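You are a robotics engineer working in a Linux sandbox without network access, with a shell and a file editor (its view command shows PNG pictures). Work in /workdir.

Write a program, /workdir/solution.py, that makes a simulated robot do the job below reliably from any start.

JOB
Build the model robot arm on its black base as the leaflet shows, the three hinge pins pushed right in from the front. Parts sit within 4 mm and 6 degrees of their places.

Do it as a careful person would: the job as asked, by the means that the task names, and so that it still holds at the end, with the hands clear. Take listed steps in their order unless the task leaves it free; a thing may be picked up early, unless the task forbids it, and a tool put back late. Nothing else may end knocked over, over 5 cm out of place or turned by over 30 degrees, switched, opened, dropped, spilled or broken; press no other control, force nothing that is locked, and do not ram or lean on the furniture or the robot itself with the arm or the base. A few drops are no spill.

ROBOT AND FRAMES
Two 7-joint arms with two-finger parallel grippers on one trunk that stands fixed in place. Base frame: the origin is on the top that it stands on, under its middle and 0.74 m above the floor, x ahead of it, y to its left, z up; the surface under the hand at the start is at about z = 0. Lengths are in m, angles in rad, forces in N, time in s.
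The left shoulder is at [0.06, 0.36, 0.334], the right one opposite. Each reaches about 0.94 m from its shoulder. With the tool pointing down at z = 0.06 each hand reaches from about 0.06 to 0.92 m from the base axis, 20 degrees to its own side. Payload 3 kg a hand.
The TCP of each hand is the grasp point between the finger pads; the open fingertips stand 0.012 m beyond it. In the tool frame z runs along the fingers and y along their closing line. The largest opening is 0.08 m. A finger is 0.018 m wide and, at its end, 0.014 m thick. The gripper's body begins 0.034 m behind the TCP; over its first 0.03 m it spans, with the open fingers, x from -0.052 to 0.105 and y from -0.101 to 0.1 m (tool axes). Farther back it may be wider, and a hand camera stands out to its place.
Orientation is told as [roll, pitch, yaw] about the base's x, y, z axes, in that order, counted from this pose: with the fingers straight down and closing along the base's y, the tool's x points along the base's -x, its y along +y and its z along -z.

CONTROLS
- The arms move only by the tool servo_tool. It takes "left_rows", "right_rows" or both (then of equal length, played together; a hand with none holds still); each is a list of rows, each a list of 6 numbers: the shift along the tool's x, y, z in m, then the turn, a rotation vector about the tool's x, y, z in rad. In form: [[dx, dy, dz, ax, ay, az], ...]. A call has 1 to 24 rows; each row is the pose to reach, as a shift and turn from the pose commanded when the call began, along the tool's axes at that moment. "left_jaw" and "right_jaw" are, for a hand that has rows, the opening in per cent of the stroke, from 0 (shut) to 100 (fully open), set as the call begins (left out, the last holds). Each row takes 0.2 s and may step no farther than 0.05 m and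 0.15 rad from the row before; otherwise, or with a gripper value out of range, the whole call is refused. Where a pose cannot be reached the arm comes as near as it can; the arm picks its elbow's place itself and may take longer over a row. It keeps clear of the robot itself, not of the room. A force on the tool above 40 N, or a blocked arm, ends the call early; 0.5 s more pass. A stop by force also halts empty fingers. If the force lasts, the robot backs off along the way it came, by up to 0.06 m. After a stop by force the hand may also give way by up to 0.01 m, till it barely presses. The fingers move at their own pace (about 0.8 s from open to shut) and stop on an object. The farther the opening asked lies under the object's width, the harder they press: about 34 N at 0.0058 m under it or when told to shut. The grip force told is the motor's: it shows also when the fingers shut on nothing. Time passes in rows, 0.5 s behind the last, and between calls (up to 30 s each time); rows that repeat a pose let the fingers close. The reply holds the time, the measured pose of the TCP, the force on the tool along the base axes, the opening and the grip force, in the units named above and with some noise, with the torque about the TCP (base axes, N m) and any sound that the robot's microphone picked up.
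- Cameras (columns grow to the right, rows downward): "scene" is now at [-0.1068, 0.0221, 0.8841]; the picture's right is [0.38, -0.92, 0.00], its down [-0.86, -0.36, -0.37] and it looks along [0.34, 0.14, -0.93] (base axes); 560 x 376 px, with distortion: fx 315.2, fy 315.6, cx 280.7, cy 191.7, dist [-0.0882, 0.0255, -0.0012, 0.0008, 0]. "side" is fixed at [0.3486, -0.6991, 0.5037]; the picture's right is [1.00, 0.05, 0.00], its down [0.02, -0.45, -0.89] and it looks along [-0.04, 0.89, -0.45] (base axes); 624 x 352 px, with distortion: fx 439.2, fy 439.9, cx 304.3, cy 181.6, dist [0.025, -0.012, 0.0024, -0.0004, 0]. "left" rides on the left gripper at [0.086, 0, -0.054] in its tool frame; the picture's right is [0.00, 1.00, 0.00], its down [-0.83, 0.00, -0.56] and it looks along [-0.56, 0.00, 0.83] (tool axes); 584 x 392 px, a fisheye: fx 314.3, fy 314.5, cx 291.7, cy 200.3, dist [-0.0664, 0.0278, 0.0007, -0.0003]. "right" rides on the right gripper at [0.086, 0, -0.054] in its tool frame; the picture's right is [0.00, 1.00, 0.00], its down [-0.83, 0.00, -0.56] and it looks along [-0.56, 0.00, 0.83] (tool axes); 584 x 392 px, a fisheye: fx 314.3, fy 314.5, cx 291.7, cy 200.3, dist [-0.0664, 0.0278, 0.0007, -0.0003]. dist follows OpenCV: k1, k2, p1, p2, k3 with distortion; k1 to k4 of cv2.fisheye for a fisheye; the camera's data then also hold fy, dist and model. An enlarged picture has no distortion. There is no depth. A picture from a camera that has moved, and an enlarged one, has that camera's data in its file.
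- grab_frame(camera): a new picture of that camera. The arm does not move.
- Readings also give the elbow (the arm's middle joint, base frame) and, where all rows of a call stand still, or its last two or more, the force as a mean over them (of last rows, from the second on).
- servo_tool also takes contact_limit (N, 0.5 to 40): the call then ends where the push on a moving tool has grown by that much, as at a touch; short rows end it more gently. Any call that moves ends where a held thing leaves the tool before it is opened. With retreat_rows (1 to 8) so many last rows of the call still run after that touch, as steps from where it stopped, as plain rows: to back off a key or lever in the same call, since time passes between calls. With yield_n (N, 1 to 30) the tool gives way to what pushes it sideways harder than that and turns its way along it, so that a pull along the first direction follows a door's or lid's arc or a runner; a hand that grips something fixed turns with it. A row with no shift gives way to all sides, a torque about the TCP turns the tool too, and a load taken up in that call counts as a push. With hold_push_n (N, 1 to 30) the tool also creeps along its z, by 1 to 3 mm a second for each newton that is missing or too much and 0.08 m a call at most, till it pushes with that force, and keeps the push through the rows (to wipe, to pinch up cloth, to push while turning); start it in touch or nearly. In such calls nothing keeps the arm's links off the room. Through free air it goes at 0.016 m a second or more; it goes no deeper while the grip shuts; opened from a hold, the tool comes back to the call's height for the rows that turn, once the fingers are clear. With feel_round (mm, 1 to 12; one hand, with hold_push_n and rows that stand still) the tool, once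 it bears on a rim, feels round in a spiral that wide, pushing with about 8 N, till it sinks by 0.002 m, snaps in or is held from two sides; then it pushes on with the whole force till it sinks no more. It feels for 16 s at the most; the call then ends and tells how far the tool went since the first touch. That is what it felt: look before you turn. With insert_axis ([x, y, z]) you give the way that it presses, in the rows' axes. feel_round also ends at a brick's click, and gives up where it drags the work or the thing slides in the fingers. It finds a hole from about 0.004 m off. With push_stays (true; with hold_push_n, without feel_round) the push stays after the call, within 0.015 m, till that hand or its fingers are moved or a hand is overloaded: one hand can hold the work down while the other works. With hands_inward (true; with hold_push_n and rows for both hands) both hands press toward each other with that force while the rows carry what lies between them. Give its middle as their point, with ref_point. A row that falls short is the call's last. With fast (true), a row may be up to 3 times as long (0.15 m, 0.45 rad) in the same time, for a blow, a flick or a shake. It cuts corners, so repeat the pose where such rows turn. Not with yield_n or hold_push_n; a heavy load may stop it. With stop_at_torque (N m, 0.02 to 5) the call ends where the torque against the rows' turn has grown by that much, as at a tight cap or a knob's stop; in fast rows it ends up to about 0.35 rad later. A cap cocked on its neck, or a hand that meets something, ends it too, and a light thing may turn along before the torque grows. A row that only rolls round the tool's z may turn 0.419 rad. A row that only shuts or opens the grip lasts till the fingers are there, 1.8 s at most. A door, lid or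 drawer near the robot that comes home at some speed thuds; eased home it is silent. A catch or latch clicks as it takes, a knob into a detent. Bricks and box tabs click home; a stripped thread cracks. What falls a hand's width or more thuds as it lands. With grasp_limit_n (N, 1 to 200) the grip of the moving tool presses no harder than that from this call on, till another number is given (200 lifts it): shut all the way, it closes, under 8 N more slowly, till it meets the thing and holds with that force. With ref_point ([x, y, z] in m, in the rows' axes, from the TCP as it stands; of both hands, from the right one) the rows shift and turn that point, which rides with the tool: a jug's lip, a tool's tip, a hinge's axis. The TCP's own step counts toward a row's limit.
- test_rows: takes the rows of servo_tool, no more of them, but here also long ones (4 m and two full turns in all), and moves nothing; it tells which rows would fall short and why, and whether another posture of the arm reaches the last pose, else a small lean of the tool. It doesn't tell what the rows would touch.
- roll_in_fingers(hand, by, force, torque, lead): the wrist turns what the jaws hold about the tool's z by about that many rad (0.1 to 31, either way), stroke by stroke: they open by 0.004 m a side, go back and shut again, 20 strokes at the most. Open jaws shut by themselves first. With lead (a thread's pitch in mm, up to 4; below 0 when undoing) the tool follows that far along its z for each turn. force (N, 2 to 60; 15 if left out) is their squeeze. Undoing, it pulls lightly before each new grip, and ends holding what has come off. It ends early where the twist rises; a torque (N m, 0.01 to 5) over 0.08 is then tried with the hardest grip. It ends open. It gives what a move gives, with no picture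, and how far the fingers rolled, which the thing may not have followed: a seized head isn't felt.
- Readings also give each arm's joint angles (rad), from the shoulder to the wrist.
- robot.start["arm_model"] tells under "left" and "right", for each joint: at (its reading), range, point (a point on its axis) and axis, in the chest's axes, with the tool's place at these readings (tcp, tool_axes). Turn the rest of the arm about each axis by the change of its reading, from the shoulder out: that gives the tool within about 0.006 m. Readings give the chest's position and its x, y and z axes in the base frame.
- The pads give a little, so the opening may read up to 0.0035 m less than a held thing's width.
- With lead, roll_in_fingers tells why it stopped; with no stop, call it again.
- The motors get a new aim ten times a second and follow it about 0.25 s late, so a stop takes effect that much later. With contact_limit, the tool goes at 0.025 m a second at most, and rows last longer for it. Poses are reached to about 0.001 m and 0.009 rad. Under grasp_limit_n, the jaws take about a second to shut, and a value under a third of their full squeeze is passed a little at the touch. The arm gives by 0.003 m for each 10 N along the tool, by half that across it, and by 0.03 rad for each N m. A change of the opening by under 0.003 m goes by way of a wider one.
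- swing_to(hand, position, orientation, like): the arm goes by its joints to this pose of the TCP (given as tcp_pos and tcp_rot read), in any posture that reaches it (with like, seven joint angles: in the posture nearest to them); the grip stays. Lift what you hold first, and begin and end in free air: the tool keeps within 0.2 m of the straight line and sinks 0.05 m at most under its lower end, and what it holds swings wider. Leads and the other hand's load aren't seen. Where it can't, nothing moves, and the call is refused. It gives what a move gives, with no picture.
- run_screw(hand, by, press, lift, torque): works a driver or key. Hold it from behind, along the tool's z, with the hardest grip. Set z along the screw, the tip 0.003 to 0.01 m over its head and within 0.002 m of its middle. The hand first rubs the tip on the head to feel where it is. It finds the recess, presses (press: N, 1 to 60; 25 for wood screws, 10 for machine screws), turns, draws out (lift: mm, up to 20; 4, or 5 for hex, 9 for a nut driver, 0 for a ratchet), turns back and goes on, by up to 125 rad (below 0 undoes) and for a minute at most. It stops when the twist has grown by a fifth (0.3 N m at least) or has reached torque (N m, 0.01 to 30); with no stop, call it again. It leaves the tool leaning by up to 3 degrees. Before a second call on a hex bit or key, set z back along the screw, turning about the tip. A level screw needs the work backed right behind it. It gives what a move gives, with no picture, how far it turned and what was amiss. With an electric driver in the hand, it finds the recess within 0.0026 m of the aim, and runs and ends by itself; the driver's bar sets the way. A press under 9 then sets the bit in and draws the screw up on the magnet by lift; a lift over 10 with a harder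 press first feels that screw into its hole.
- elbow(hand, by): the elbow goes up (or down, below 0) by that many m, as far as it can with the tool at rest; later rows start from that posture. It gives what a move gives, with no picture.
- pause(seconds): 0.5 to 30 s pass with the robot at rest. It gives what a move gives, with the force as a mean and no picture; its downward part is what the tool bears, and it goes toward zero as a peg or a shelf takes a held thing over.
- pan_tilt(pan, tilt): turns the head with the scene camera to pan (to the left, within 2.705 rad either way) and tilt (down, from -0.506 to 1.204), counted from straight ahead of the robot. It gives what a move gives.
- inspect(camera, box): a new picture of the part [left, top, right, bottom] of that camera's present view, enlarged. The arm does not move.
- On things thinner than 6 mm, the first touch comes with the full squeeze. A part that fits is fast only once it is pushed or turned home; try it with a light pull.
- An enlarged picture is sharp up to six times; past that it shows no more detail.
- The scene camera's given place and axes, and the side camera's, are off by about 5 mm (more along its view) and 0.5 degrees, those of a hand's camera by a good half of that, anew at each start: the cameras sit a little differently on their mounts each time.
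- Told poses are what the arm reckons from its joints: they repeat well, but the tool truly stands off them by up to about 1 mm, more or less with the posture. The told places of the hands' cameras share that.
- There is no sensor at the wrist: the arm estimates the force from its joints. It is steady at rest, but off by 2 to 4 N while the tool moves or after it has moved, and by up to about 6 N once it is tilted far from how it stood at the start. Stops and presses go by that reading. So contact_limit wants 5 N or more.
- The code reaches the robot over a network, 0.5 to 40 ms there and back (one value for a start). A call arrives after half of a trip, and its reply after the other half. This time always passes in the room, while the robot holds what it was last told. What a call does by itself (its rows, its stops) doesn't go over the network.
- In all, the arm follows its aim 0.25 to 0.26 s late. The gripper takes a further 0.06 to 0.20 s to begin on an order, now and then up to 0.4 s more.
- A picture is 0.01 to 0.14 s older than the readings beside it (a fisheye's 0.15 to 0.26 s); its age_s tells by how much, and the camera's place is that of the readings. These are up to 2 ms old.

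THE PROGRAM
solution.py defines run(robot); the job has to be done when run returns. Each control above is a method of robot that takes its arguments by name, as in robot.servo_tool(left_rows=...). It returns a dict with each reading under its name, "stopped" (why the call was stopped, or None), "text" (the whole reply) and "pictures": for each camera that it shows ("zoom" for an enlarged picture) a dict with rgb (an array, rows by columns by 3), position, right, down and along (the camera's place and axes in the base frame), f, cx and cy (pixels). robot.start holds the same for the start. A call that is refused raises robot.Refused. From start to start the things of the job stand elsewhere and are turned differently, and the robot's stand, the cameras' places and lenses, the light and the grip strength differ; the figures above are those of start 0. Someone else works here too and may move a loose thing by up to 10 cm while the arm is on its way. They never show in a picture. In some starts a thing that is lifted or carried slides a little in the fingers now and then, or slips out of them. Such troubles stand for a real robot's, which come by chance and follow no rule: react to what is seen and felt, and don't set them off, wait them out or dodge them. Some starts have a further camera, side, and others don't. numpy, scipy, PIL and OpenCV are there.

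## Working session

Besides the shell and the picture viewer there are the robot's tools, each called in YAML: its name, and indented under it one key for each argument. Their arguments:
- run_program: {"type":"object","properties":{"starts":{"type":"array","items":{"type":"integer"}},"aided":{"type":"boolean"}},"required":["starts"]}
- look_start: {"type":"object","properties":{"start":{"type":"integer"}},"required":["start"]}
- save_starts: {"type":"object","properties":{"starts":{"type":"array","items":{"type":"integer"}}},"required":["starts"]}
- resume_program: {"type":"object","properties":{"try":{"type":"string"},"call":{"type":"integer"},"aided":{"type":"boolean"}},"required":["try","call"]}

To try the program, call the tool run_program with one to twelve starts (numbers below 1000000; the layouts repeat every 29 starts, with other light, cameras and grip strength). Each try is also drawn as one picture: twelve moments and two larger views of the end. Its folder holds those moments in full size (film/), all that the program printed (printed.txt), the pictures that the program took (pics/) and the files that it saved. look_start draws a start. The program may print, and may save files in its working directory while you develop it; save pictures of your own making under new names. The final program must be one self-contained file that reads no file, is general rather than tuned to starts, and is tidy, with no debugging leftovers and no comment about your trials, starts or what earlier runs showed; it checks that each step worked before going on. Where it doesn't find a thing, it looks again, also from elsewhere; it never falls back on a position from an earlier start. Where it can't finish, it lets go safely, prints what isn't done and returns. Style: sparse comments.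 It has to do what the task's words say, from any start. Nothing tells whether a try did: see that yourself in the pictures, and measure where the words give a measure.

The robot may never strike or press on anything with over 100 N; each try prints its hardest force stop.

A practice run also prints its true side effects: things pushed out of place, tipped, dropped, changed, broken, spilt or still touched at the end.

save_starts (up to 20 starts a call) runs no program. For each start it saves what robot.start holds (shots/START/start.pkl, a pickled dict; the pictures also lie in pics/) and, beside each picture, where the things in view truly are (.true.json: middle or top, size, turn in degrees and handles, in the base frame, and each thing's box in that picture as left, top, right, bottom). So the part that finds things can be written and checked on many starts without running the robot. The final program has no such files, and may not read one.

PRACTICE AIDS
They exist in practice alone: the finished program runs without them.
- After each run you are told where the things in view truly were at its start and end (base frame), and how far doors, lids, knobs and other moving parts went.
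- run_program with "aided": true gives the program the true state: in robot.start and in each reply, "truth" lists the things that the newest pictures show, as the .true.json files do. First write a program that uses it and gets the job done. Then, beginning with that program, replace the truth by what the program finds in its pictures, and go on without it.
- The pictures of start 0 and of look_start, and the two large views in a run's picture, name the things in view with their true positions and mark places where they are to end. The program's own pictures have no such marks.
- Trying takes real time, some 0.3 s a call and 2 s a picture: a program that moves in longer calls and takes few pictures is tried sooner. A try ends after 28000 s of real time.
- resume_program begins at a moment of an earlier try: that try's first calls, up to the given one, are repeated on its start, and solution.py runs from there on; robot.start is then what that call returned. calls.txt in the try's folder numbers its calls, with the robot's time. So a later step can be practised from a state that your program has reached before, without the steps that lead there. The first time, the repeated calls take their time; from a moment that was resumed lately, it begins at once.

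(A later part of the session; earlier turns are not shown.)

```bash
cd /workdir && cat src/f_hand.py src/g_survey.py
```

```text
# ---------------------------------------------------------------- hands and cameras

MOUNT = pose(np.array([[0, 1, 0], [-0.8279, 0, -0.5609], [-0.5609, 0, 0.8279]]).T, (0.086, 0, -0.054))


class Mishap(Exception):
    """Something did not go as planned; the step starts again from what is there now."""


class Unfinished(Exception):
    """The job cannot be done."""


def camera_pose(data):
    R = Rotation.from_matrix(np.array([data["right"], data["down"], data["along"]]).T).as_matrix()
    return pose(R, data["position"])


class Camera:
    """told is the pose that the robot reports; told @ fix is where the camera really sits."""

    def __init__(self, robot, name):
        self.robot, self.name, self.lens = robot, name, robot.start["pictures"][name]
        self.size = np.array(self.lens["rgb"].shape[1::-1])
        self.told, self.fix = camera_pose(self.lens), np.eye(4)

    @property
    def eye(self):
        return (self.told @ self.fix)[:3, 3]

    def turn(self, pan, tilt):
        self.robot.pan_tilt(pan=pan, tilt=tilt)

    def pixels(self, points):
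        lens, v = self.lens, apply(inv(self.told @ self.fix), points)
        side = np.hypot(v[:, 0], v[:, 1]) + 1e-9
        angle, k = np.arctan2(side, v[:, 2]), lens["dist"]
        if lens.get("model") == "fisheye":
            r = angle * np.polyval([*k[::-1], 1], angle ** 2)
        else:
            r = np.tan(np.minimum(angle, 1.0))
            r *= 1 + k[0] * r ** 2 + k[1] * r ** 4
        return lens["f"] * v[:, :2] * (r / side)[:, None] + (lens["cx"], lens["cy"])

    def shows(self, points):
        uv = self.pixels(points)
        return ((uv > 0) & (uv < self.size)).all(1)

    def enlarged(self, middle, half):
        half = np.clip(half, self.size.min() / 12, self.size / 2 - 1)
        middle = np.clip(middle, half + 0.5, self.size - half - 0.5)
        reply = self.robot.inspect(camera=self.name, box=np.r_[middle - half, middle + half].tolist())
        data = reply["pictures"]["zoom"]
        self.told = camera_pose(data)
        return Picture(data["rgb"], self.told @ self.fix, data["f"], (data["cx"], data["cy"]))

    def zoom(self, points, border):
        """An enlarged picture of the place where the points are."""
        uv = self.pixels(points).clip(0, self.size)
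        border *= self.lens["f"] / np.linalg.norm(points.mean(0) - self.eye)
        return self.enlarged((uv.min(0) + uv.max(0)) / 2, np.ptp(uv, axis=0) / 2 + border)

    def overview(self, low, high, pixel=0.8 * MM):
        """Enlarged pictures of the table from low to high, joined as if the camera looked straight down."""
        self.told = camera_pose(self.robot.grab_frame(camera=self.name)["pictures"][self.name])
        width, height = ((np.array(high) - low) / pixel).astype(int)
        whole = Picture(np.zeros((height, width, 3), np.float32), pose(rx(np.pi), self.eye), self.eye[2] / pixel,
                        (self.eye[:2] - (low[0], high[1])) * (1, -1) / pixel)
        whole.blind = np.ones((height, width), bool)
        ground = self.pixels(whole.ground(np.mgrid[:width:25, :height:25].reshape(2, -1).T))
        tiles = (4, 4) if self.name == "scene" else (3, 2)
        half = self.size / tiles / 2
        for index in np.ndindex(*tiles):
            middle = (2 * np.array(index) + 1) * half
            if (abs(ground - middle) < half).all(1).any():
                tile = self.enlarged(middle, 1.06 * half)
                warp = tile.matrix @ np.linalg.inv(whole.matrix)
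                rgba = cv2.warpPerspective(np.dstack([tile.rgb, np.full_like(tile.rgb[..., 0], 255)]), warp, (width, height),
                                           flags=cv2.INTER_LINEAR | cv2.WARP_INVERSE_MAP)
                fresh, shared = (rgba[..., 3] == 255) & whole.blind, (rgba[..., 3] == 255) & ~whole.blind
                gain = np.median((whole.rgb[shared] + 1) / (rgba[shared, :3] + 1.0), axis=0) if shared.sum() > 99 else 1
                whole.rgb[fresh], whole.blind[fresh] = rgba[fresh, :3] * gain, False
        whole.rgb *= 130 / np.median(whole.rgb[~whole.blind, 1])
        return whole


class Hand(Arm):
    def __init__(self, robot, name):
        super().__init__(robot.start, name)
        self.robot, self.camera = robot, Camera(robot, name)
        self.held = self.grip = None
        self.opening, self.way_out, self.reach = STROKE, [], None
        self.read(robot.start)
        self.aim = self.T

    def read(self, reply):
        name = self.name
        self.T = pose(Rotation.from_euler("xyz", reply[name + "_tcp_rot"]).as_matrix() @ FINGERS_DOWN,
                      reply[name + "_tcp_pos"])
        self.q, self.width = np.array(reply[name + "_joint angles"]), reply[name + "_grip_width"]
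        self.force = np.array(reply.get(name + "_mean force", reply[name + "_contact_force"]))
        self.camera.told = self.T @ MOUNT
        if self.held:
            self.held.T = self.T @ inv(self.grip.T)
        return reply["stopped"]

    @property
    def gear(self):
        balls = hand_balls(self.width, self.side)
        return np.vstack([balls, load_balls(self.held.kind.shape, inv(self.grip.T))]) if self.held else balls

    def rows(self, poses):
        steps = inv(self.aim) @ np.array(poses)
        return {self.name + "_rows": np.c_[steps[:, :3, 3], rotvec(steps[:, :3, :3])].tolist()}

    def reaches(self, poses):
        return "fall short" not in self.robot.test_rows(**self.rows(poses))["text"]

    def play(self, poses, opening=None, **options):
        """Moves through poses, one a row; returns why it was stopped, if it was."""
        if opening is not None:
            options[self.name + "_jaw"] = float(np.clip(100 * opening / STROKE, 0, 100))
        for k in range(0, len(poses), 24):
            reply = self.robot.servo_tool(**self.rows(poses[k:k + 24]), **options)
            stopped = self.read(reply) or ("out of reach" if "out of reach" in reply["text"] else None)
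            note("play", self.name, len(poses[k:k + 24]), options, "err", twist_to(poses[k:k + 24][-1], self.T, self.T[:3, 3]) * 1e3, "F", self.force, "w", self.width, stopped or "", odd(reply))  # dev
            self.aim = self.T if stopped else poses[k:k + 24][-1]
            if stopped:
                return stopped
        return None

    def move(self, *poses, step=20 * MM, **options):
        stopped = self.play(through([self.aim, *poses], step)[1:], **options)
        if stopped:
            raise Mishap(f"the {self.name} hand did not get through: {stopped}")

    def settle(self, T, away):
        """Comes to T by a last step long enough for the motors to take it in full."""
        self.move(twisted(T, np.r_[2.4 * MM * away, 0.024 * away], T[:3, 3]), T, step=12 * MM)

    def rest(self):
        self.read(self.robot.pause(seconds=0.5))

    def open(self, opening):
        self.held, self.opening = None, opening
        self.play([self.aim], opening)

    def shut(self, part, grip):
        self.play([self.aim], 0.0)
        self.held, self.grip = part, grip
        if not self.holds:
            raise Mishap(f"the {part.kind.name} is not in the grip")

    @property
    def holds(self):
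        return self.held is not None and -5 * MM < self.width - self.grip.width < 4 * MM

    def back_out(self):
        """Returns to free air from a tight place."""
        poses, self.way_out = self.way_out, []
        if poses:
            self.move(*poses, step=10 * MM)
        self.reach = None

    def swing(self, q, halvings=3):
        T = self.tool(q)
        angles = Rotation.from_matrix(T[:3, :3] @ FINGERS_DOWN).as_euler("xyz")
        try:
            reply = self.robot.swing_to(hand=self.name, position=T[:3, 3].tolist(), orientation=angles.tolist(),
                                        like=q.tolist())
        except self.robot.Refused:
            note("halved", halvings, self.name, self.q.round(3).tolist(), q.round(3).tolist())  # dev
            if not halvings:
                raise
            for via in ((self.q + q) / 2, q):
                self.swing(via, halvings - 1)
            return
        stopped = self.read(reply)
        self.aim = self.T if stopped else T
        note("swing", self.name, "t", reply["time"], "dq", (self.q - q).round(2), "err", twist_to(T, self.T, self.T[:3, 3]) * 1e3, stopped or "")  # dev
        if stopped:
            raise Mishap(f"the {self.name} arm was stopped: {stopped}")


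# ---------------------------------------------------------------- finding things on the table

# log(red / green) and log(blue / green), counted from those of the wood
HUES = {"wood": (0, 0), "grey": (-0.19, 0.27), "teal": (-0.7, 0.28), "blue": (-0.55, 0.68), "yellow": (-0.05, -0.62),
        "red": (0.62, 0.1)}
ON_TABLE = spread([10, 10, 1.0], [0.3, 0.3, 10])
SHRINK = 2


def disc(radius):
    return cv2.getStructuringElement(cv2.MORPH_ELLIPSE, (2 * radius + 1,) * 2)


def fill(mask, uv, value=1):
    cv2.fillConvexPoly(mask, cv2.convexHull(np.round(np.clip(uv, -2e4, 2e4)).astype(np.int32)), value)


@functools.cache
def headings(kind, stance):
    """The different poses of a part that lies in one of its stances, turned about the upright."""
    poses = np.array(spins(24 * int(np.ceil(kind.shape.radius / (45 * MM))))) @ kind.stances[stance]
    traces = np.einsum("aij,btij->abt", poses[:, :3, :3], (poses[:, None] @ kind.turns)[..., :3, :3]).max(2)
    return poses[~np.tril(traces > 2.9999, -1).any(1)]


def bulky(mask, size):
    return cv2.morphologyEx(mask.astype(np.uint8), cv2.MORPH_OPEN, np.ones((size | 1, size | 1), np.uint8)) > 0


class Overview:
    """A picture of the table from above with its pixels sorted by colour; the robot's balls and solids hide some."""

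    def __init__(self, camera, picture, balls, solids):
        self.camera, self.picture, self.told = camera, picture, camera.told
        self.in_camera = inv(camera.told @ camera.fix) @ picture.T
        hidden = picture.blind.astype(np.uint8)
        rim = np.c_[circle(1, 16), np.zeros(16)]
        for *middle, radius in balls:
            points = middle + (radius + 4 * MM) * 1.05 * rim @ swing_between(EZ, unit(picture.eye - middle)).T
            if points[:, 2].max() < picture.eye[2] - 0.03:
                fill(hidden, picture.project(points))
        for points in solids:
            fill(hidden, picture.project(points[points[:, 2] < picture.eye[2] - 0.005]))
        picture.blind = hidden > 0
        self.seen = ~picture.blind[::SHRINK, ::SHRINK]
        log = np.log(cv2.GaussianBlur(picture.rgb.astype(np.float32), (0, 0), 1)[::SHRINK, ::SHRINK] + 6)
        hue = log[..., ::2] - log[..., 1:2]
        known = hue[self.seen]
        warmth = known[:, 0] - known[:, 1]
        known = known[np.linalg.norm(known - np.median(known[warmth > np.percentile(warmth, 70)], 0), axis=1) < 0.12]
        away = np.linalg.norm((hue - np.median(known, 0))[..., None, :] - np.float32(list(HUES.values())), axis=3)
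        self.hue = away.argmin(2)
        self.wood = self.seen & (away[..., 0] < 0.11)
        light, share = (cv2.blur(np.float32(v), (99, 99)) for v in (self.wood * log[..., 1], self.wood))
        self.light = log[..., 1] - light / (share + 1e-6)
        self.wood &= self.light > -0.8
        self.top = np.zeros(self.wood.shape, np.uint8)
        bare = cv2.morphologyEx(self.wood.astype(np.uint8), cv2.MORPH_OPEN, disc(3))
        fill(self.top, cv2.findNonZero(bare)[:, 0] if bare.any() else np.zeros((1, 2)))
        self.top[cv2.dilate(bulky(bare == 0, 99).astype(np.uint8), disc(3)) > 0] = 0

    def realign(self):
        self.picture.T = self.told @ self.camera.fix @ self.in_camera

    def pixels(self, points):
        return self.picture.project(points) / SHRINK

    def cover(self, parts):
        mask = np.zeros(self.wood.shape, np.uint8)
        for solid, T in placed(parts):
            fill(mask, self.pixels(apply(T, solid.corners)))
        return cv2.dilate(mask, disc(1)) > 0

    def evidence(self, colour, parts):
        """Two layers: has the colour, and is not wood; 1 for yes, -1 for no, 0 where something may hide it."""
        number = lambda name: list(HUES).index(name if name in HUES else "grey")
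        like = self.hue == number(colour)
        if colour == "black":
            like = like & (self.light < -0.45) | (self.hue == 0) & ~self.wood & (self.light < -0.8)
        elif colour == "white":
            like &= self.light > -0.1
        known = self.seen.copy()
        for k in range(1, len(HUES)):
            known &= ~((self.hue == k) & self.cover([p for p in parts if number(p.kind.shape.solids[0].colour) == k]))
        return np.dstack([np.where(like, 1, -1) * known, np.where(self.wood, -1, 1) * self.seen]).astype(np.float32)

    def match(self, kind, T, evidence, reach):
        """How well the part's silhouette agrees with the evidence at best within reach, and at which pose."""
        first, eye = kind.shape.solids[0], apply(inv(T), self.picture.eye)
        solids = sorted(kind.shape.solids, key=lambda solid: -np.linalg.norm(solid.middle - eye))
        corners = [self.pixels(apply(T, solid.corners)) for solid in solids]
        low = np.floor(np.vstack(corners).min(0)).astype(int) - 5
        size = np.vstack(corners).max(0).astype(int) + 6 - low
        inside, whole = np.zeros((2, *size[::-1]), np.uint8)
        for solid, uv in zip(solids, corners):
            fill(whole, uv - low)
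            fill(inside, uv - low, int(solid.colour == first.colour))
        ring = cv2.dilate(whole, disc(4)) - cv2.dilate(whole, disc(1))
        kernel = np.float32(np.dstack([0.5 * inside / inside.sum() - 0.3 * ring / ring.sum(), 0.2 * whole / whole.sum()]))
        scale = self.picture.pixel(apply(T, first.middle)) * SHRINK
        n = int(reach / scale)
        window = cv2.warpAffine(evidence, np.float32([[1, 0, n - low[0]], [0, 1, n - low[1]]]), tuple(size + 2 * n),
                                flags=cv2.INTER_NEAREST)
        _, score, _, (u, v) = cv2.minMaxLoc(cv2.matchTemplate(window, kernel, cv2.TM_CCORR))
        return score, shifted(T, scale * np.array([u - n, n - v, 0]))

    def fitted(self, kind, T, others, reach, **options):
        corners = apply(T, kind.shape.corners)
        picture = self.picture.cut(corners, reach + 8 * MM)
        hiders = [(p.kind.shape, p.T) for p in others] + [(k.shape, T @ slot) for k, slot in kind.slots]
        return fit([Guess(kind.shape, T, ON_TABLE)], [View(picture, in_the_way(hiders, picture.eye, corners))], reach, **options)

    def belief(self, kind, guess, evidence):
        """From 0 to 1, how well edges and colours bear a fitted part out; few edges count for less."""
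        edges = (guess.score() * guess.seen + 0.45 * 12) / (guess.seen + 12)
        return edges * np.clip(self.match(kind, guess.T, evidence, 0)[0] / 0.45, 0, 1)

    def find(self, kind, parts, fallen, refuted):
        """The best new sighting of a part, as laid out or fallen over: its belief and its pose."""
        first = kind.shape.solids[0]
        evidence = self.evidence(first.colour, parts)
        patches = cv2.morphologyEx((evidence[..., 0] > 0).astype(np.uint8), cv2.MORPH_CLOSE, disc(2))
        depth = cv2.distanceTransform(patches, cv2.DIST_L2, 3) * self.top
        pixel = self.picture.pixel(np.zeros(3)) * SHRINK
        rough = []
        for _ in range(40):
            _, deepest, _, seed = cv2.minMaxLoc(depth)
            if deepest * pixel < min(0.3 * np.sort(first.half)[1], 7 * MM):
                break
            cv2.circle(depth, seed, int(max(kind.shape.radius / pixel, 1.5 * deepest)), 0, -1)
            for stance in range(1, len(kind.stances)) if fallen else (0,):
                for T in headings(kind, stance):
                    middle = apply(T, first.middle)
                    T = shifted(T, self.picture.ground(np.array(seed) * SHRINK, middle[2]) - middle)
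                    rough.append(self.match(kind, T, evidence, kind.shape.radius))
        taken = Obstacles(None, placed(parts))
        rough = [r for r in rough if r[0] > 0.3 and taken.room(apply(r[1], kind.shape.points[::25])).min() > -5 * MM]
        rough = sorted(rough, key=lambda r: -r[0])[:30]
        slots = [Part(k, p.T @ slot) for p in parts for k, slot in p.kind.slots if k is kind and not fallen]
        rough += [self.match(kind, slot.T, evidence, 0) for slot in slots]
        quick = [(agree, self.fitted(kind, T, parts, 5 * MM, count=120, finest=5 * MM)) for agree, T in rough if agree > 0.3]
        quick = [(agree + g.score(), g.T) for agree, g in quick if not any(p.same(kind, g.T) for p in parts + refuted)]
        close = [self.fitted(kind, T, parts, 3 * MM) for _, T in sorted(quick, key=lambda q: -q[0])[:4]]
        found = [(self.belief(kind, g, evidence) + 0.1 * any(slot.same(kind, g.T) for slot in slots), g.T) for g in close]
        return max(found, key=lambda f: f[0], default=(0.0, None))

    def misses(self, part, others):
        """Whether the picture shows that a part is no longer where it was."""
        points = apply(part.T, part.kind.shape.points[::20])
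        if self.picture.shows(points).mean() < 0.6:
            return False
        guess = self.fitted(part.kind, part.T, others, 4 * MM)
        alone = self.fitted(part.kind, part.T, [], 4 * MM, finest=4 * MM)
        evidence = self.evidence(part.kind.shape.solids[0].colour, others)
        note("   still", part.kind.name, guess.seen, alone.seen, self.belief(part.kind, guess, evidence))  # dev
        return guess.seen > 0.5 * alone.seen and self.belief(part.kind, guess, evidence) < 0.55

    def under_cells(self, mask, level=0.0):
        uv = self.pixels(Table.CELLS + level * EZ).astype(np.float32)
        return cv2.remap(mask.astype(np.uint8), uv[..., 0], uv[..., 1], cv2.INTER_NEAREST) > 0


def heights(sights, parts, small):
    """How high things other than the parts may stand on each cell of the table; small ones no higher than small."""
    x, y = Table.CELLS[..., 0], Table.CELLS[..., 1]
    height, seen, wood = np.full(x.shape, small), np.zeros(x.shape, bool), np.zeros(x.shape, bool)
    for sight in sights:
        bare = bulky(sight.wood, 3)
        clear = bare | (cv2.dilate(sight.cover(parts).astype(np.uint8), disc(2)) > 0)
        clear = ~bulky(~clear, 3) & sight.seen
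        seen |= sight.under_cells(sight.seen)
        wood |= sight.under_cells(bare)
        for level in Table.LEVELS[Table.LEVELS < small]:
            free = sight.under_cells(clear, level)
            height[free] = np.minimum(height[free], level)
    wood = bulky(wood, 9)
    height[~bulky((height > 0) & seen, 3)] = 0
    aside = np.maximum(y - y[wood].max(), y[wood].min() - y)
    # a wide thing on the table is a leaflet, which leans back from its front edge
    boards = bulky((height > 0) & seen & (aside < 0) & (x > 0.3) & (x < x[wood].max()), 25)
    behind = cv2.dilate(np.cumsum(boards, axis=0).astype(np.float32), np.ones((1, 21))) * Table.CELL
    height[~seen] = np.where(x > 0.34, 0.275, 0.016)[~seen]
    sloping = (height > 0) & (cv2.dilate(boards.astype(np.uint8), disc(10)) > 0)
    height[sloping] = np.maximum(height, np.minimum(1.9 * behind, 0.275))[sloping]
    height[aside > 0] = np.maximum(height, np.where((x > 0.34) & (aside > 0.06), 0.48, 0.14))[aside > 0]
    height[x > x[wood].max() - 5 * MM] = 1.5
    return height
```

```bash
cd /workdir && cat src/h_bench.py src/i_planner.py
```

```text
# ---------------------------------------------------------------- moving about the bench

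PARKED = np.array([0, -0.3, 0, 1.8, 0, 1.64, 0])
HAND_CAMERA, OTHER_CAMERA, SCENE_CAMERA = spread(0.4, 0.08), spread(1.5, 0.2), spread(6, 0.5)
LOOKOUTS = ((0.24, 0.6, 0.62), (0.2, -0.15, 0.5), (0.42, 0.2, 0.55), (0.1, 0.15, 0.5), (0.42, -0.35, 0.55),
            (0.05, 0.7, 0.55), (0.05, -0.6, 0.55))


class Bench:
    """The robot, what is known of the things round it, and safe ways to move and to look."""

    def __init__(self, robot):
        self.robot = robot
        self.hands = [Hand(robot, name) for name in ("left", "right")]
        self.scene = Camera(robot, "scene")
        self.parts, self.refuted = [], []
        x, y = Table.CELLS[..., 0], Table.CELLS[..., 1]
        self.table = Table(np.where(x > 0.4, 0.27, 0.1))

    def other(self, hand):
        return self.hands[hand is self.hands[0]]

    def standing(self, *without):
        return [p for p in self.parts if p not in without and not any(p is hand.held for hand in self.hands)]

    def space(self, hand, *reserved):
        other = self.other(hand)
        return Space(hand, Obstacles(self.table, placed(self.standing())),
                     np.vstack([other.filled(other.q, other.gear), *reserved]))

    def swings(self, hand, goal):
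        """Tries to bring the arm to a posture; tells whether it got there."""
        space = self.space(hand)
        for margin in (22 * MM, 14 * MM, 7 * MM, 3 * MM):
            try:
                for q in space.route(hand.q, goal, hand.gear, margin) or ():
                    hand.swing(q)
            except self.robot.Refused as refusal:
                note("refused", refusal, hand.name, hand.q.round(3).tolist(), q.round(3).tolist(), self.other(hand).q.round(3).tolist(), hand.held and (hand.held.kind.name, hand.grip.T.round(4).tolist()))  # dev
                space.shy += 8 * MM
            if gap(hand.T, hand.tool(goal))[0] < 10 * MM and abs(goal - hand.q).max() < 0.5:
                return True
        note("no route", hand.name, hand.q.round(3).tolist(), goal.round(3).tolist(), self.other(hand).q.round(3).tolist())  # dev
        return False

    def travel(self, hand, goal):
        if abs(goal - hand.q).max() > 0.02 and not self.swings(hand, goal):
            other = self.other(hand)
            if not other.way_out:
                self.make_way(other, hand.filled(np.linspace(hand.q, goal, 8), hand.gear, 40 * MM))
            if not self.swings(hand, goal):
                raise Mishap(f"no way for the {hand.name} arm")

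    def make_way(self, hand, reserved):
        """Parks the hand where it leaves most room to the reserved balls, unless it is clear of them already."""
        q = np.array([hand.q] + [PARKED + [angle, lean, 0, lean, 0, 0, 0]
                                 for angle in np.arange(-1.8, 1.9, 0.2) for lean in (-0.3, 0, 0.3)])
        gaps = between_balls(*hand.balls(q, hand.gear), reserved[:, :3], reserved[:, 3])
        costs = 5 * shortfall(gaps[:, 10:].min(1), 60 * MM) + 2 * shortfall(gaps[:, 2:10], 45 * MM).sum(1)
        costs[1:] += 0.3 + 8 * shortfall(self.space(hand).room(q[1:], hand.gear).min(1), 20 * MM)
        for k in np.argsort(costs + 0.15 * abs(q - hand.q).sum(1))[:3]:
            if k == 0 or self.swings(hand, q[k]):
                return

    def hiders(self, *without):
        return ([(p.kind.shape, p.T) for p in self.parts if p not in without]
                + [(hand_shape(h.grip.width if h.held else h.width), h.T) for h in self.hands])

    def view(self, camera, points, parts, prior=HAND_CAMERA, border=8 * MM):
        picture = camera.zoom(points, border)
        return View(picture, in_the_way(self.hiders(*parts), picture.eye, points), prior)

    def vantage(self, hand, middle, dislike, reserved=()):
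        """The cost of the best posture for a look at middle, and that posture; dislike rates the camera's place."""
        space = self.space(hand, *reserved)
        blockers = np.vstack([space.others, hand.column])
        options = []
        for e in np.arange(8, 90, 16) * DEG:
            for a in np.linspace(0, 2 * np.pi, int(20 * np.cos(e)) + 2)[1:]:
                way = rz(a) @ ry(-e) @ EX
                sight = middle + np.outer(np.linspace(0.04, 0.22, 10), way)
                if between_balls(sight, 0, blockers[:, :3], blockers[:, 3]).min() > 0 and self.table.room(*sight.T).min() > 5 * MM:
                    cost = dislike(sight[-1])
                    options += [(cost, sight[-1]), (cost + 0.25, middle + 0.31 * way)]
        best = (np.inf, None)
        for cost, eye in sorted(options, key=lambda option: option[0]):
            if cost + 0.3 > best[0]:
                break
            extra, q = aimed(space, eye, middle)
            best = min(best, (cost + extra, q), key=lambda b: b[0])
        return best

    def planned_view(self, eye, points, parts):
        middle = points.mean(0)
        size = np.linalg.norm(points - middle, axis=1).max() / np.linalg.norm(middle - eye)
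        picture = Picture(np.zeros((580, 580, 0)), pose(swing_between(EZ, unit(middle - eye)), eye), 280 / size, (290, 290))
        return View(picture, in_the_way(self.hiders(*parts), eye, points), OTHER_CAMERA)

    def sight(self, camera, low, high):
        balls, solids = [np.array(MAST[:-7]) * MM], []
        for hand in self.hands:
            own = hand.camera is camera
            balls.append(hand.filled(hand.q, hand.gear[:0 if own else None], 0.0))
            solids += [apply(hand.T, solid.corners) for solid in hand_shape(hand.width).solids if own]
        return Overview(camera, camera.overview(low, high), np.vstack(balls), solids)

    def sights(self):
        """Overviews of the table, one after another, from more and more places."""
        for hand in self.hands:
            self.travel(hand, PARKED)
        self.scene.turn(0.2, 1.17)
        yield self.sight(self.scene, (-0.08, -0.7), (0.88, 0.92))
        for x, y, z in LOOKOUTS:
            hand = self.hands[y < 0.1]
            eye = np.array([x + 0.04, y, z])
            self.make_way(self.other(hand), np.array([[*eye, 0.18]]))
            q = aimed(self.space(hand), eye, np.array([x, y, 0]))[1]
            if q is not None and self.swings(hand, q):
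                hand.rest()
                yield self.sight(hand.camera, (max(x - 0.4, -0.1), y - 0.4), (x + 0.4, y + 0.4))

    def lacking(self, kinds=KIT):
        return [kind for kind in kinds if sum(p.kind is kind for p in self.parts) < kind.count]

    def search(self, sights, least, kinds=KIT):
        """Adds the lacking parts that the sights show, the surest first."""
        hope = 0.86
        leads = {(kind, sight, fallen): (hope - 0.06 * fallen, None, None)
                 for kind in kinds for sight in sights for fallen in range(min(len(kind.stances), 2))}
        while lacking := self.lacking(kinds):
            kind, sight, fallen = key = max((key for key in leads if key[0] in lacking), key=lambda key: leads[key][0])
            belief, T, known = leads[key]
            if belief < least:
                return
            if known != len(self.parts):
                belief, T = sight.find(kind, self.parts, fallen, self.refuted)
                leads[key] = belief - 0.06 * fallen, T, len(self.parts)
                continue
            note("  found", kind.name, sight.camera.name, fallen, belief, apply(T, kind.shape.middle), heading(T) / DEG)  # dev
            self.parts.append(Part(kind, T))
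            leads.update({(k, s, 0): (hope, None, None) for k, _ in kind.slots for s in sights})

    def first_survey(self):
        for hand in self.hands:
            hand.move(shifted(hand.aim, 0.15 * EZ), step=40 * MM)
        more = self.sights()
        sights = [next(more)]
        self.table = Table(heights(sights, [], 0.1))
        sights += itertools.islice(more, 2)
        self.search(sights, 0.65, [BASE])
        if self.lacking([BASE]):
            sights += more
            self.search(sights, 0.6, [BASE])
        if self.lacking([BASE]):
            raise Unfinished("the base is not to be seen")
        base = self.parts[0]
        self.table = Table(heights(sights, [base], 0.1))
        self.calibrate(base)
        for sight in sights:
            sight.realign()
        self.match_up(sights[:1], 14 * MM)
        self.search(sights, 0.72)
        self.match_up(sights, 5 * MM)
        self.complete(sights, more)
        self.table = Table(heights(sights, self.parts, 0.06))
        keep_survey(self, sights)  # dev

    def match_up(self, sights, reach):
        """Fits all parts in all sights together, which also tells how the scene camera sits."""
        guesses = [Guess(p.kind.shape, p.T, spread(0.3, 0.1) if p.kind is BASE else ON_TABLE) for p in self.parts]
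        views = [View(s.picture, prior=SCENE_CAMERA if s.camera is self.scene else OTHER_CAMERA) for s in sights]
        fit(guesses, views, reach, 250)
        note("matched", [round(g.score(), 2) for g in guesses], [twist_to(v.start, v.picture.T, v.about) * 1e3 for v in views])  # dev
        for part, guess in zip(self.parts, guesses):
            part.T = guess.T
        self.scene.fix = inv(self.scene.told) @ views[0].picture.T @ inv(views[0].start) @ self.scene.told @ self.scene.fix
        sights[0].realign()

    def complete(self, sights, more):
        """Looks from more places while parts are lacking, and at last takes less sure sightings too."""
        while self.lacking((BASE, *PARTS)) and (sight := next(more, None)):
            self.forget_moved(sight)
            sights.append(sight)
            self.search([sight], 0.72)
        self.search(sights, 0.58)

    def forget_moved(self, sight):
        for part in [p for p in self.standing() if p.kind in PARTS and not p.step]:
            if sight.misses(part, self.standing(part)):
                note("  gone", part.kind.name)  # dev
                self.parts.remove(part)

    def survey(self):
        """Finds out what has moved, and where to."""
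        more = self.sights()
        sights = [next(more)]
        self.forget_moved(sights[0])
        self.search(sights, 0.72, (BASE, *PARTS))
        self.complete(sights, more)
        keep_survey(self, sights)  # dev

    def calibrate(self, base):
        """Finds how the hands' cameras sit on their mounts, from views of the base all round."""
        sightings = []
        for hand in self.hands:
            self.make_way(self.other(hand), hand.filled(hand.solve(pose(FINGERS_DOWN, base.middle + 0.2 * EZ))[0][::4], hand.gear))
            space, used = self.space(hand), []
            tools = [pose(rz(yaw) @ ry(-tilt) @ FINGERS_DOWN) for yaw in np.arange(24) * np.pi / 12 for tilt in (-0.5, -0.1, 0.4)]
            tools = np.array([shifted(T, base.middle - apply(T @ MOUNT, 0.2 * EZ)) for T in tools])
            q, index = hand.solve(tools, 16)
            usable = space.room(q, hand.gear).min(1) > 20 * MM
            q, R = q[usable], tools[index[usable], :3, :3]
            for _ in range(4 if len(q) else 0):
                novelty = np.min([np.linalg.norm(R - S, axis=(1, 2)) for S in used] + [np.full(len(q), 2.0)], axis=0)
                k = np.argmin(posture_cost(hand, q) + 0.04 * abs(q - hand.q).sum(1) - novelty)
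                used.append(R[k])
                if not self.swings(hand, q[k]):
                    continue
                hand.rest()
                view = self.view(hand.camera, base.corners, [base], FIXED)
                guess = fit([Guess(BASE.shape, base.T, spread(15, 4), base.middle)], [view], 20 * MM)
                note("calib", hand.name, guess.score(), guess.seen, twist_to(base.T, guess.T, base.middle) * 1e3)  # dev
                keep("calib", [guess], [view], hand=hand.T)  # dev
                if guess.score() > 0.6:
                    sightings.append((hand.camera, view.start, guess))
        cameras = [hand.camera for hand in self.hands]
        info, pull = block_diag(spread([50, 50, 0.5], [0.05, 0.05, 20]), *[spread(4, 0.4)] * 2), np.zeros(18)
        for camera, T, guess in sightings:
            to_world = lever(base.middle - T[:3, 3]) @ np.kron(np.eye(2), T[:3, :3])
            J = np.hstack([np.eye(6)] + [-to_world * (camera is c) for c in cameras])
            weight = np.linalg.inv(np.linalg.inv(guess.info + spread(50, 20)) + np.linalg.inv(spread(0.4, 0.08)))
            info += J.T @ weight @ J
            pull += J.T @ weight @ twist_to(base.T, guess.T, base.middle)
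        move, *fixes = np.linalg.solve(info, pull).reshape(3, 6)
        note("calibrated", move * 1e3, np.array(fixes) * 1e3, "sd", np.sqrt(np.diag(np.linalg.inv(info))) * 1e3)  # dev
        base.T = twisted(base.T, move, base.middle)
        for camera, fix in zip(cameras, fixes):
            camera.fix = camera.fix @ pose(turn(fix[3:]), fix[:3])


def aimed(space, eye, target):
    """The cost of the best posture that points the hand's camera from eye at target, and that posture."""
    hand, R = space.arm, swing_between(EZ, unit(target - eye))
    q = hand.solve([pose(R @ rz(roll), eye) @ inv(MOUNT) for roll in np.arange(12) * np.pi / 6], 12)[0]
    if not len(q):
        return np.inf, None
    room = space.room(q, hand.gear)
    outer = room[:, 10:].min(1)
    costs = posture_cost(hand, q) + 0.05 * abs(q - hand.q).sum(1) + 2 * shortfall(outer, AMPLE)
    costs[(outer < 15 * MM) | (room.min(1) < 0)] = np.inf
    return (costs.min(), q[costs.argmin()]) if costs.min() < np.inf else (np.inf, None)


def in_the_way(hiders, eye, points):
    """Those of the hiders that come near the sight lines from eye to the points."""
    middle = points.mean(0)
    ray, size, near = middle - eye, np.linalg.norm(points - middle, axis=1).max(), []
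    for shape, T in hiders:
        centre = apply(T, shape.middle) - eye
        if np.linalg.norm(centre - np.clip(centre @ ray / (ray @ ray), 0, 1) * ray) < shape.radius + size + 10 * MM:
            near.append((shape, T))
    return near


# ---------------------------------------------------------------- what to do next

UP, DOWN_TO_TABLE = 40 * MM * EZ, 25 * MM * EZ
DETOUR = 1.5


class Planner(Bench):
    """Chooses hands, grips and, where no grip serves both ends, a place to set a part down and grip it anew."""

    def fitted(self, step):
        return next((p for p in self.parts if p.step is step), None)

    def undone(self):
        return [step for step in LEAFLET if not self.fitted(step)]

    def loose(self, kind):
        return [p for p in self.parts if p.kind is kind and not p.step]

    def host(self, step, parts=None):
        return next(p for p in parts or self.parts if p.kind is step.host and (p.step or p.kind is BASE))

    def goal(self, step, parts=None):
        return self.host(step, parts).T @ step.place

    def way(self, step, parts=None):
        return self.host(step, parts).T[:3, :3] @ step.way

    def ahead(self, due):
        """The parts as they will stand when a step is due."""
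        parts, n = self.standing(), LEAFLET.index(due)
        for step in LEAFLET[:n]:
            if not self.fitted(step):
                parts.append(Part(step.kind, self.goal(step, parts), step))
        return [p for p in parts if p.step or p.kind not in PARTS or any(p.kind is s.kind for s in LEAFLET[n:])]

    def spaces(self, parts, without):
        obstacles = Obstacles(self.table, placed([p for p in parts if p is not without]))
        return [Space(hand, obstacles, self.other(hand).column) for hand in self.hands]

    def beginnings(self, part, parts, askew=False):
        """How a leg can begin: an arm's space, the visit that takes the part unless it is held, and the grips."""
        spaces = self.spaces(parts, part)
        return ([(space, (), [space.arm.grip]) for space in spaces if space.arm.held is part]
                or [(space, (Visit(space, part, UP, True, askew=askew),), None) for space in spaces])

    def fitting(self, space, step, parts, grips=None):
        outward = -self.way(step, parts) * (step.depth + 6 * MM)
        return Visit(space, Part(step.kind, self.goal(step, parts), step), outward, False, grips)

    def spots(self, part):
        """Free places on the table that are handy for one arm or the other, with their costs."""
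        cells = Table.CELLS[::5, ::5].reshape(-1, 3)
        things = Obstacles(None, placed(self.standing(part))).room(cells + 8 * MM * EZ, ample=0.2)
        room = np.minimum(things, self.table.field[0, ::5, ::5].ravel() * MM) - part.kind.shape.radius
        away = np.linalg.norm(cells - self.host(LEAFLET[0]).middle, axis=1)
        costs = np.where(room > 10 * MM, 2 * shortfall(room, 80 * MM) + 6 * shortfall(away, 0.3), np.inf)
        spots = []
        for hand in self.hands * 2:
            handy = costs + ((np.linalg.norm((cells - hand.shoulder)[:, :2], axis=1) - 0.42) / 0.25) ** 2
            k = handy.argmin()
            if handy[k] < np.inf:
                spots.append((0.3 * costs[k], cells[k]))
                costs[np.linalg.norm(cells - cells[k], axis=1) < 0.1] = np.inf
        return spots

    def restings(self, part):
        """Poses in which the part can be left on the table, with their costs."""
        kind, out = part.kind, []
        for cost, spot in self.spots(part):
            for stance, T in enumerate(kind.stances):
                poses = headings(kind, stance) if apply(T, kind.shape.corners)[:, 2].min() < MM else []
                out += [(cost + (stance > 0), Part(kind, shifted(T, spot - apply(T, kind.shape.middle) * [1, 1, 0])))
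                        for T in poses[::1 + len(poses) // 13]]
        return out

    def direct(self, step, candidates, limit):
        parts = self.ahead(step)
        return cheapest([(0, [take + (self.fitting(space, step, parts, grips),)])
                         for part in candidates for space, take, grips in self.beginnings(part, parts)], limit)

    def detour(self, step, candidates, limit):
        """Sets a part down now where it can be gripped well when the step is due."""
        parts, options = self.ahead(step), []
        for part in candidates:
            beginnings = self.beginnings(part, self.standing(), True)
            fits = [self.fitting(space, step, parts) for space in self.spaces(parts, part)]
            for cost, resting in self.restings(part):
                firsts = [take + (Visit(space, resting, DOWN_TO_TABLE, False, grips),) for space, take, grips in beginnings]
                seconds = [(Visit(put.space, resting, UP, True), put) for put in fits]
                options += [(cost + DETOUR * (1 + part.moves), legs) for legs in itertools.product(firsts, seconds)]
        return cheapest(options, limit)

    def aside(self, candidates):
        """Any way to move one of the parts to a free place."""
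        options = []
        for part in candidates:
            beginnings = self.beginnings(part, self.standing(), True)
            options += [(cost + part.moves, [take + (Visit(space, resting, DOWN_TO_TABLE, False, grips),)])
                        for cost, resting in self.restings(part) for space, take, grips in beginnings]
        return cheapest(options, 14)

    def chain(self, step, candidates):
        cost, transfers = self.direct(step, candidates, 9)
        note("  direct", step.title, cost)  # dev
        if cost > 3:
            transfers = self.detour(step, candidates, min(cost, 16))[1] or transfers
        return transfers

    def plan(self):
        step, held = self.undone()[0], [hand.held for hand in self.hands if hand.held]
        transfers = self.chain(step, held or self.loose(step.kind))
        return transfers and transfers[0]
```

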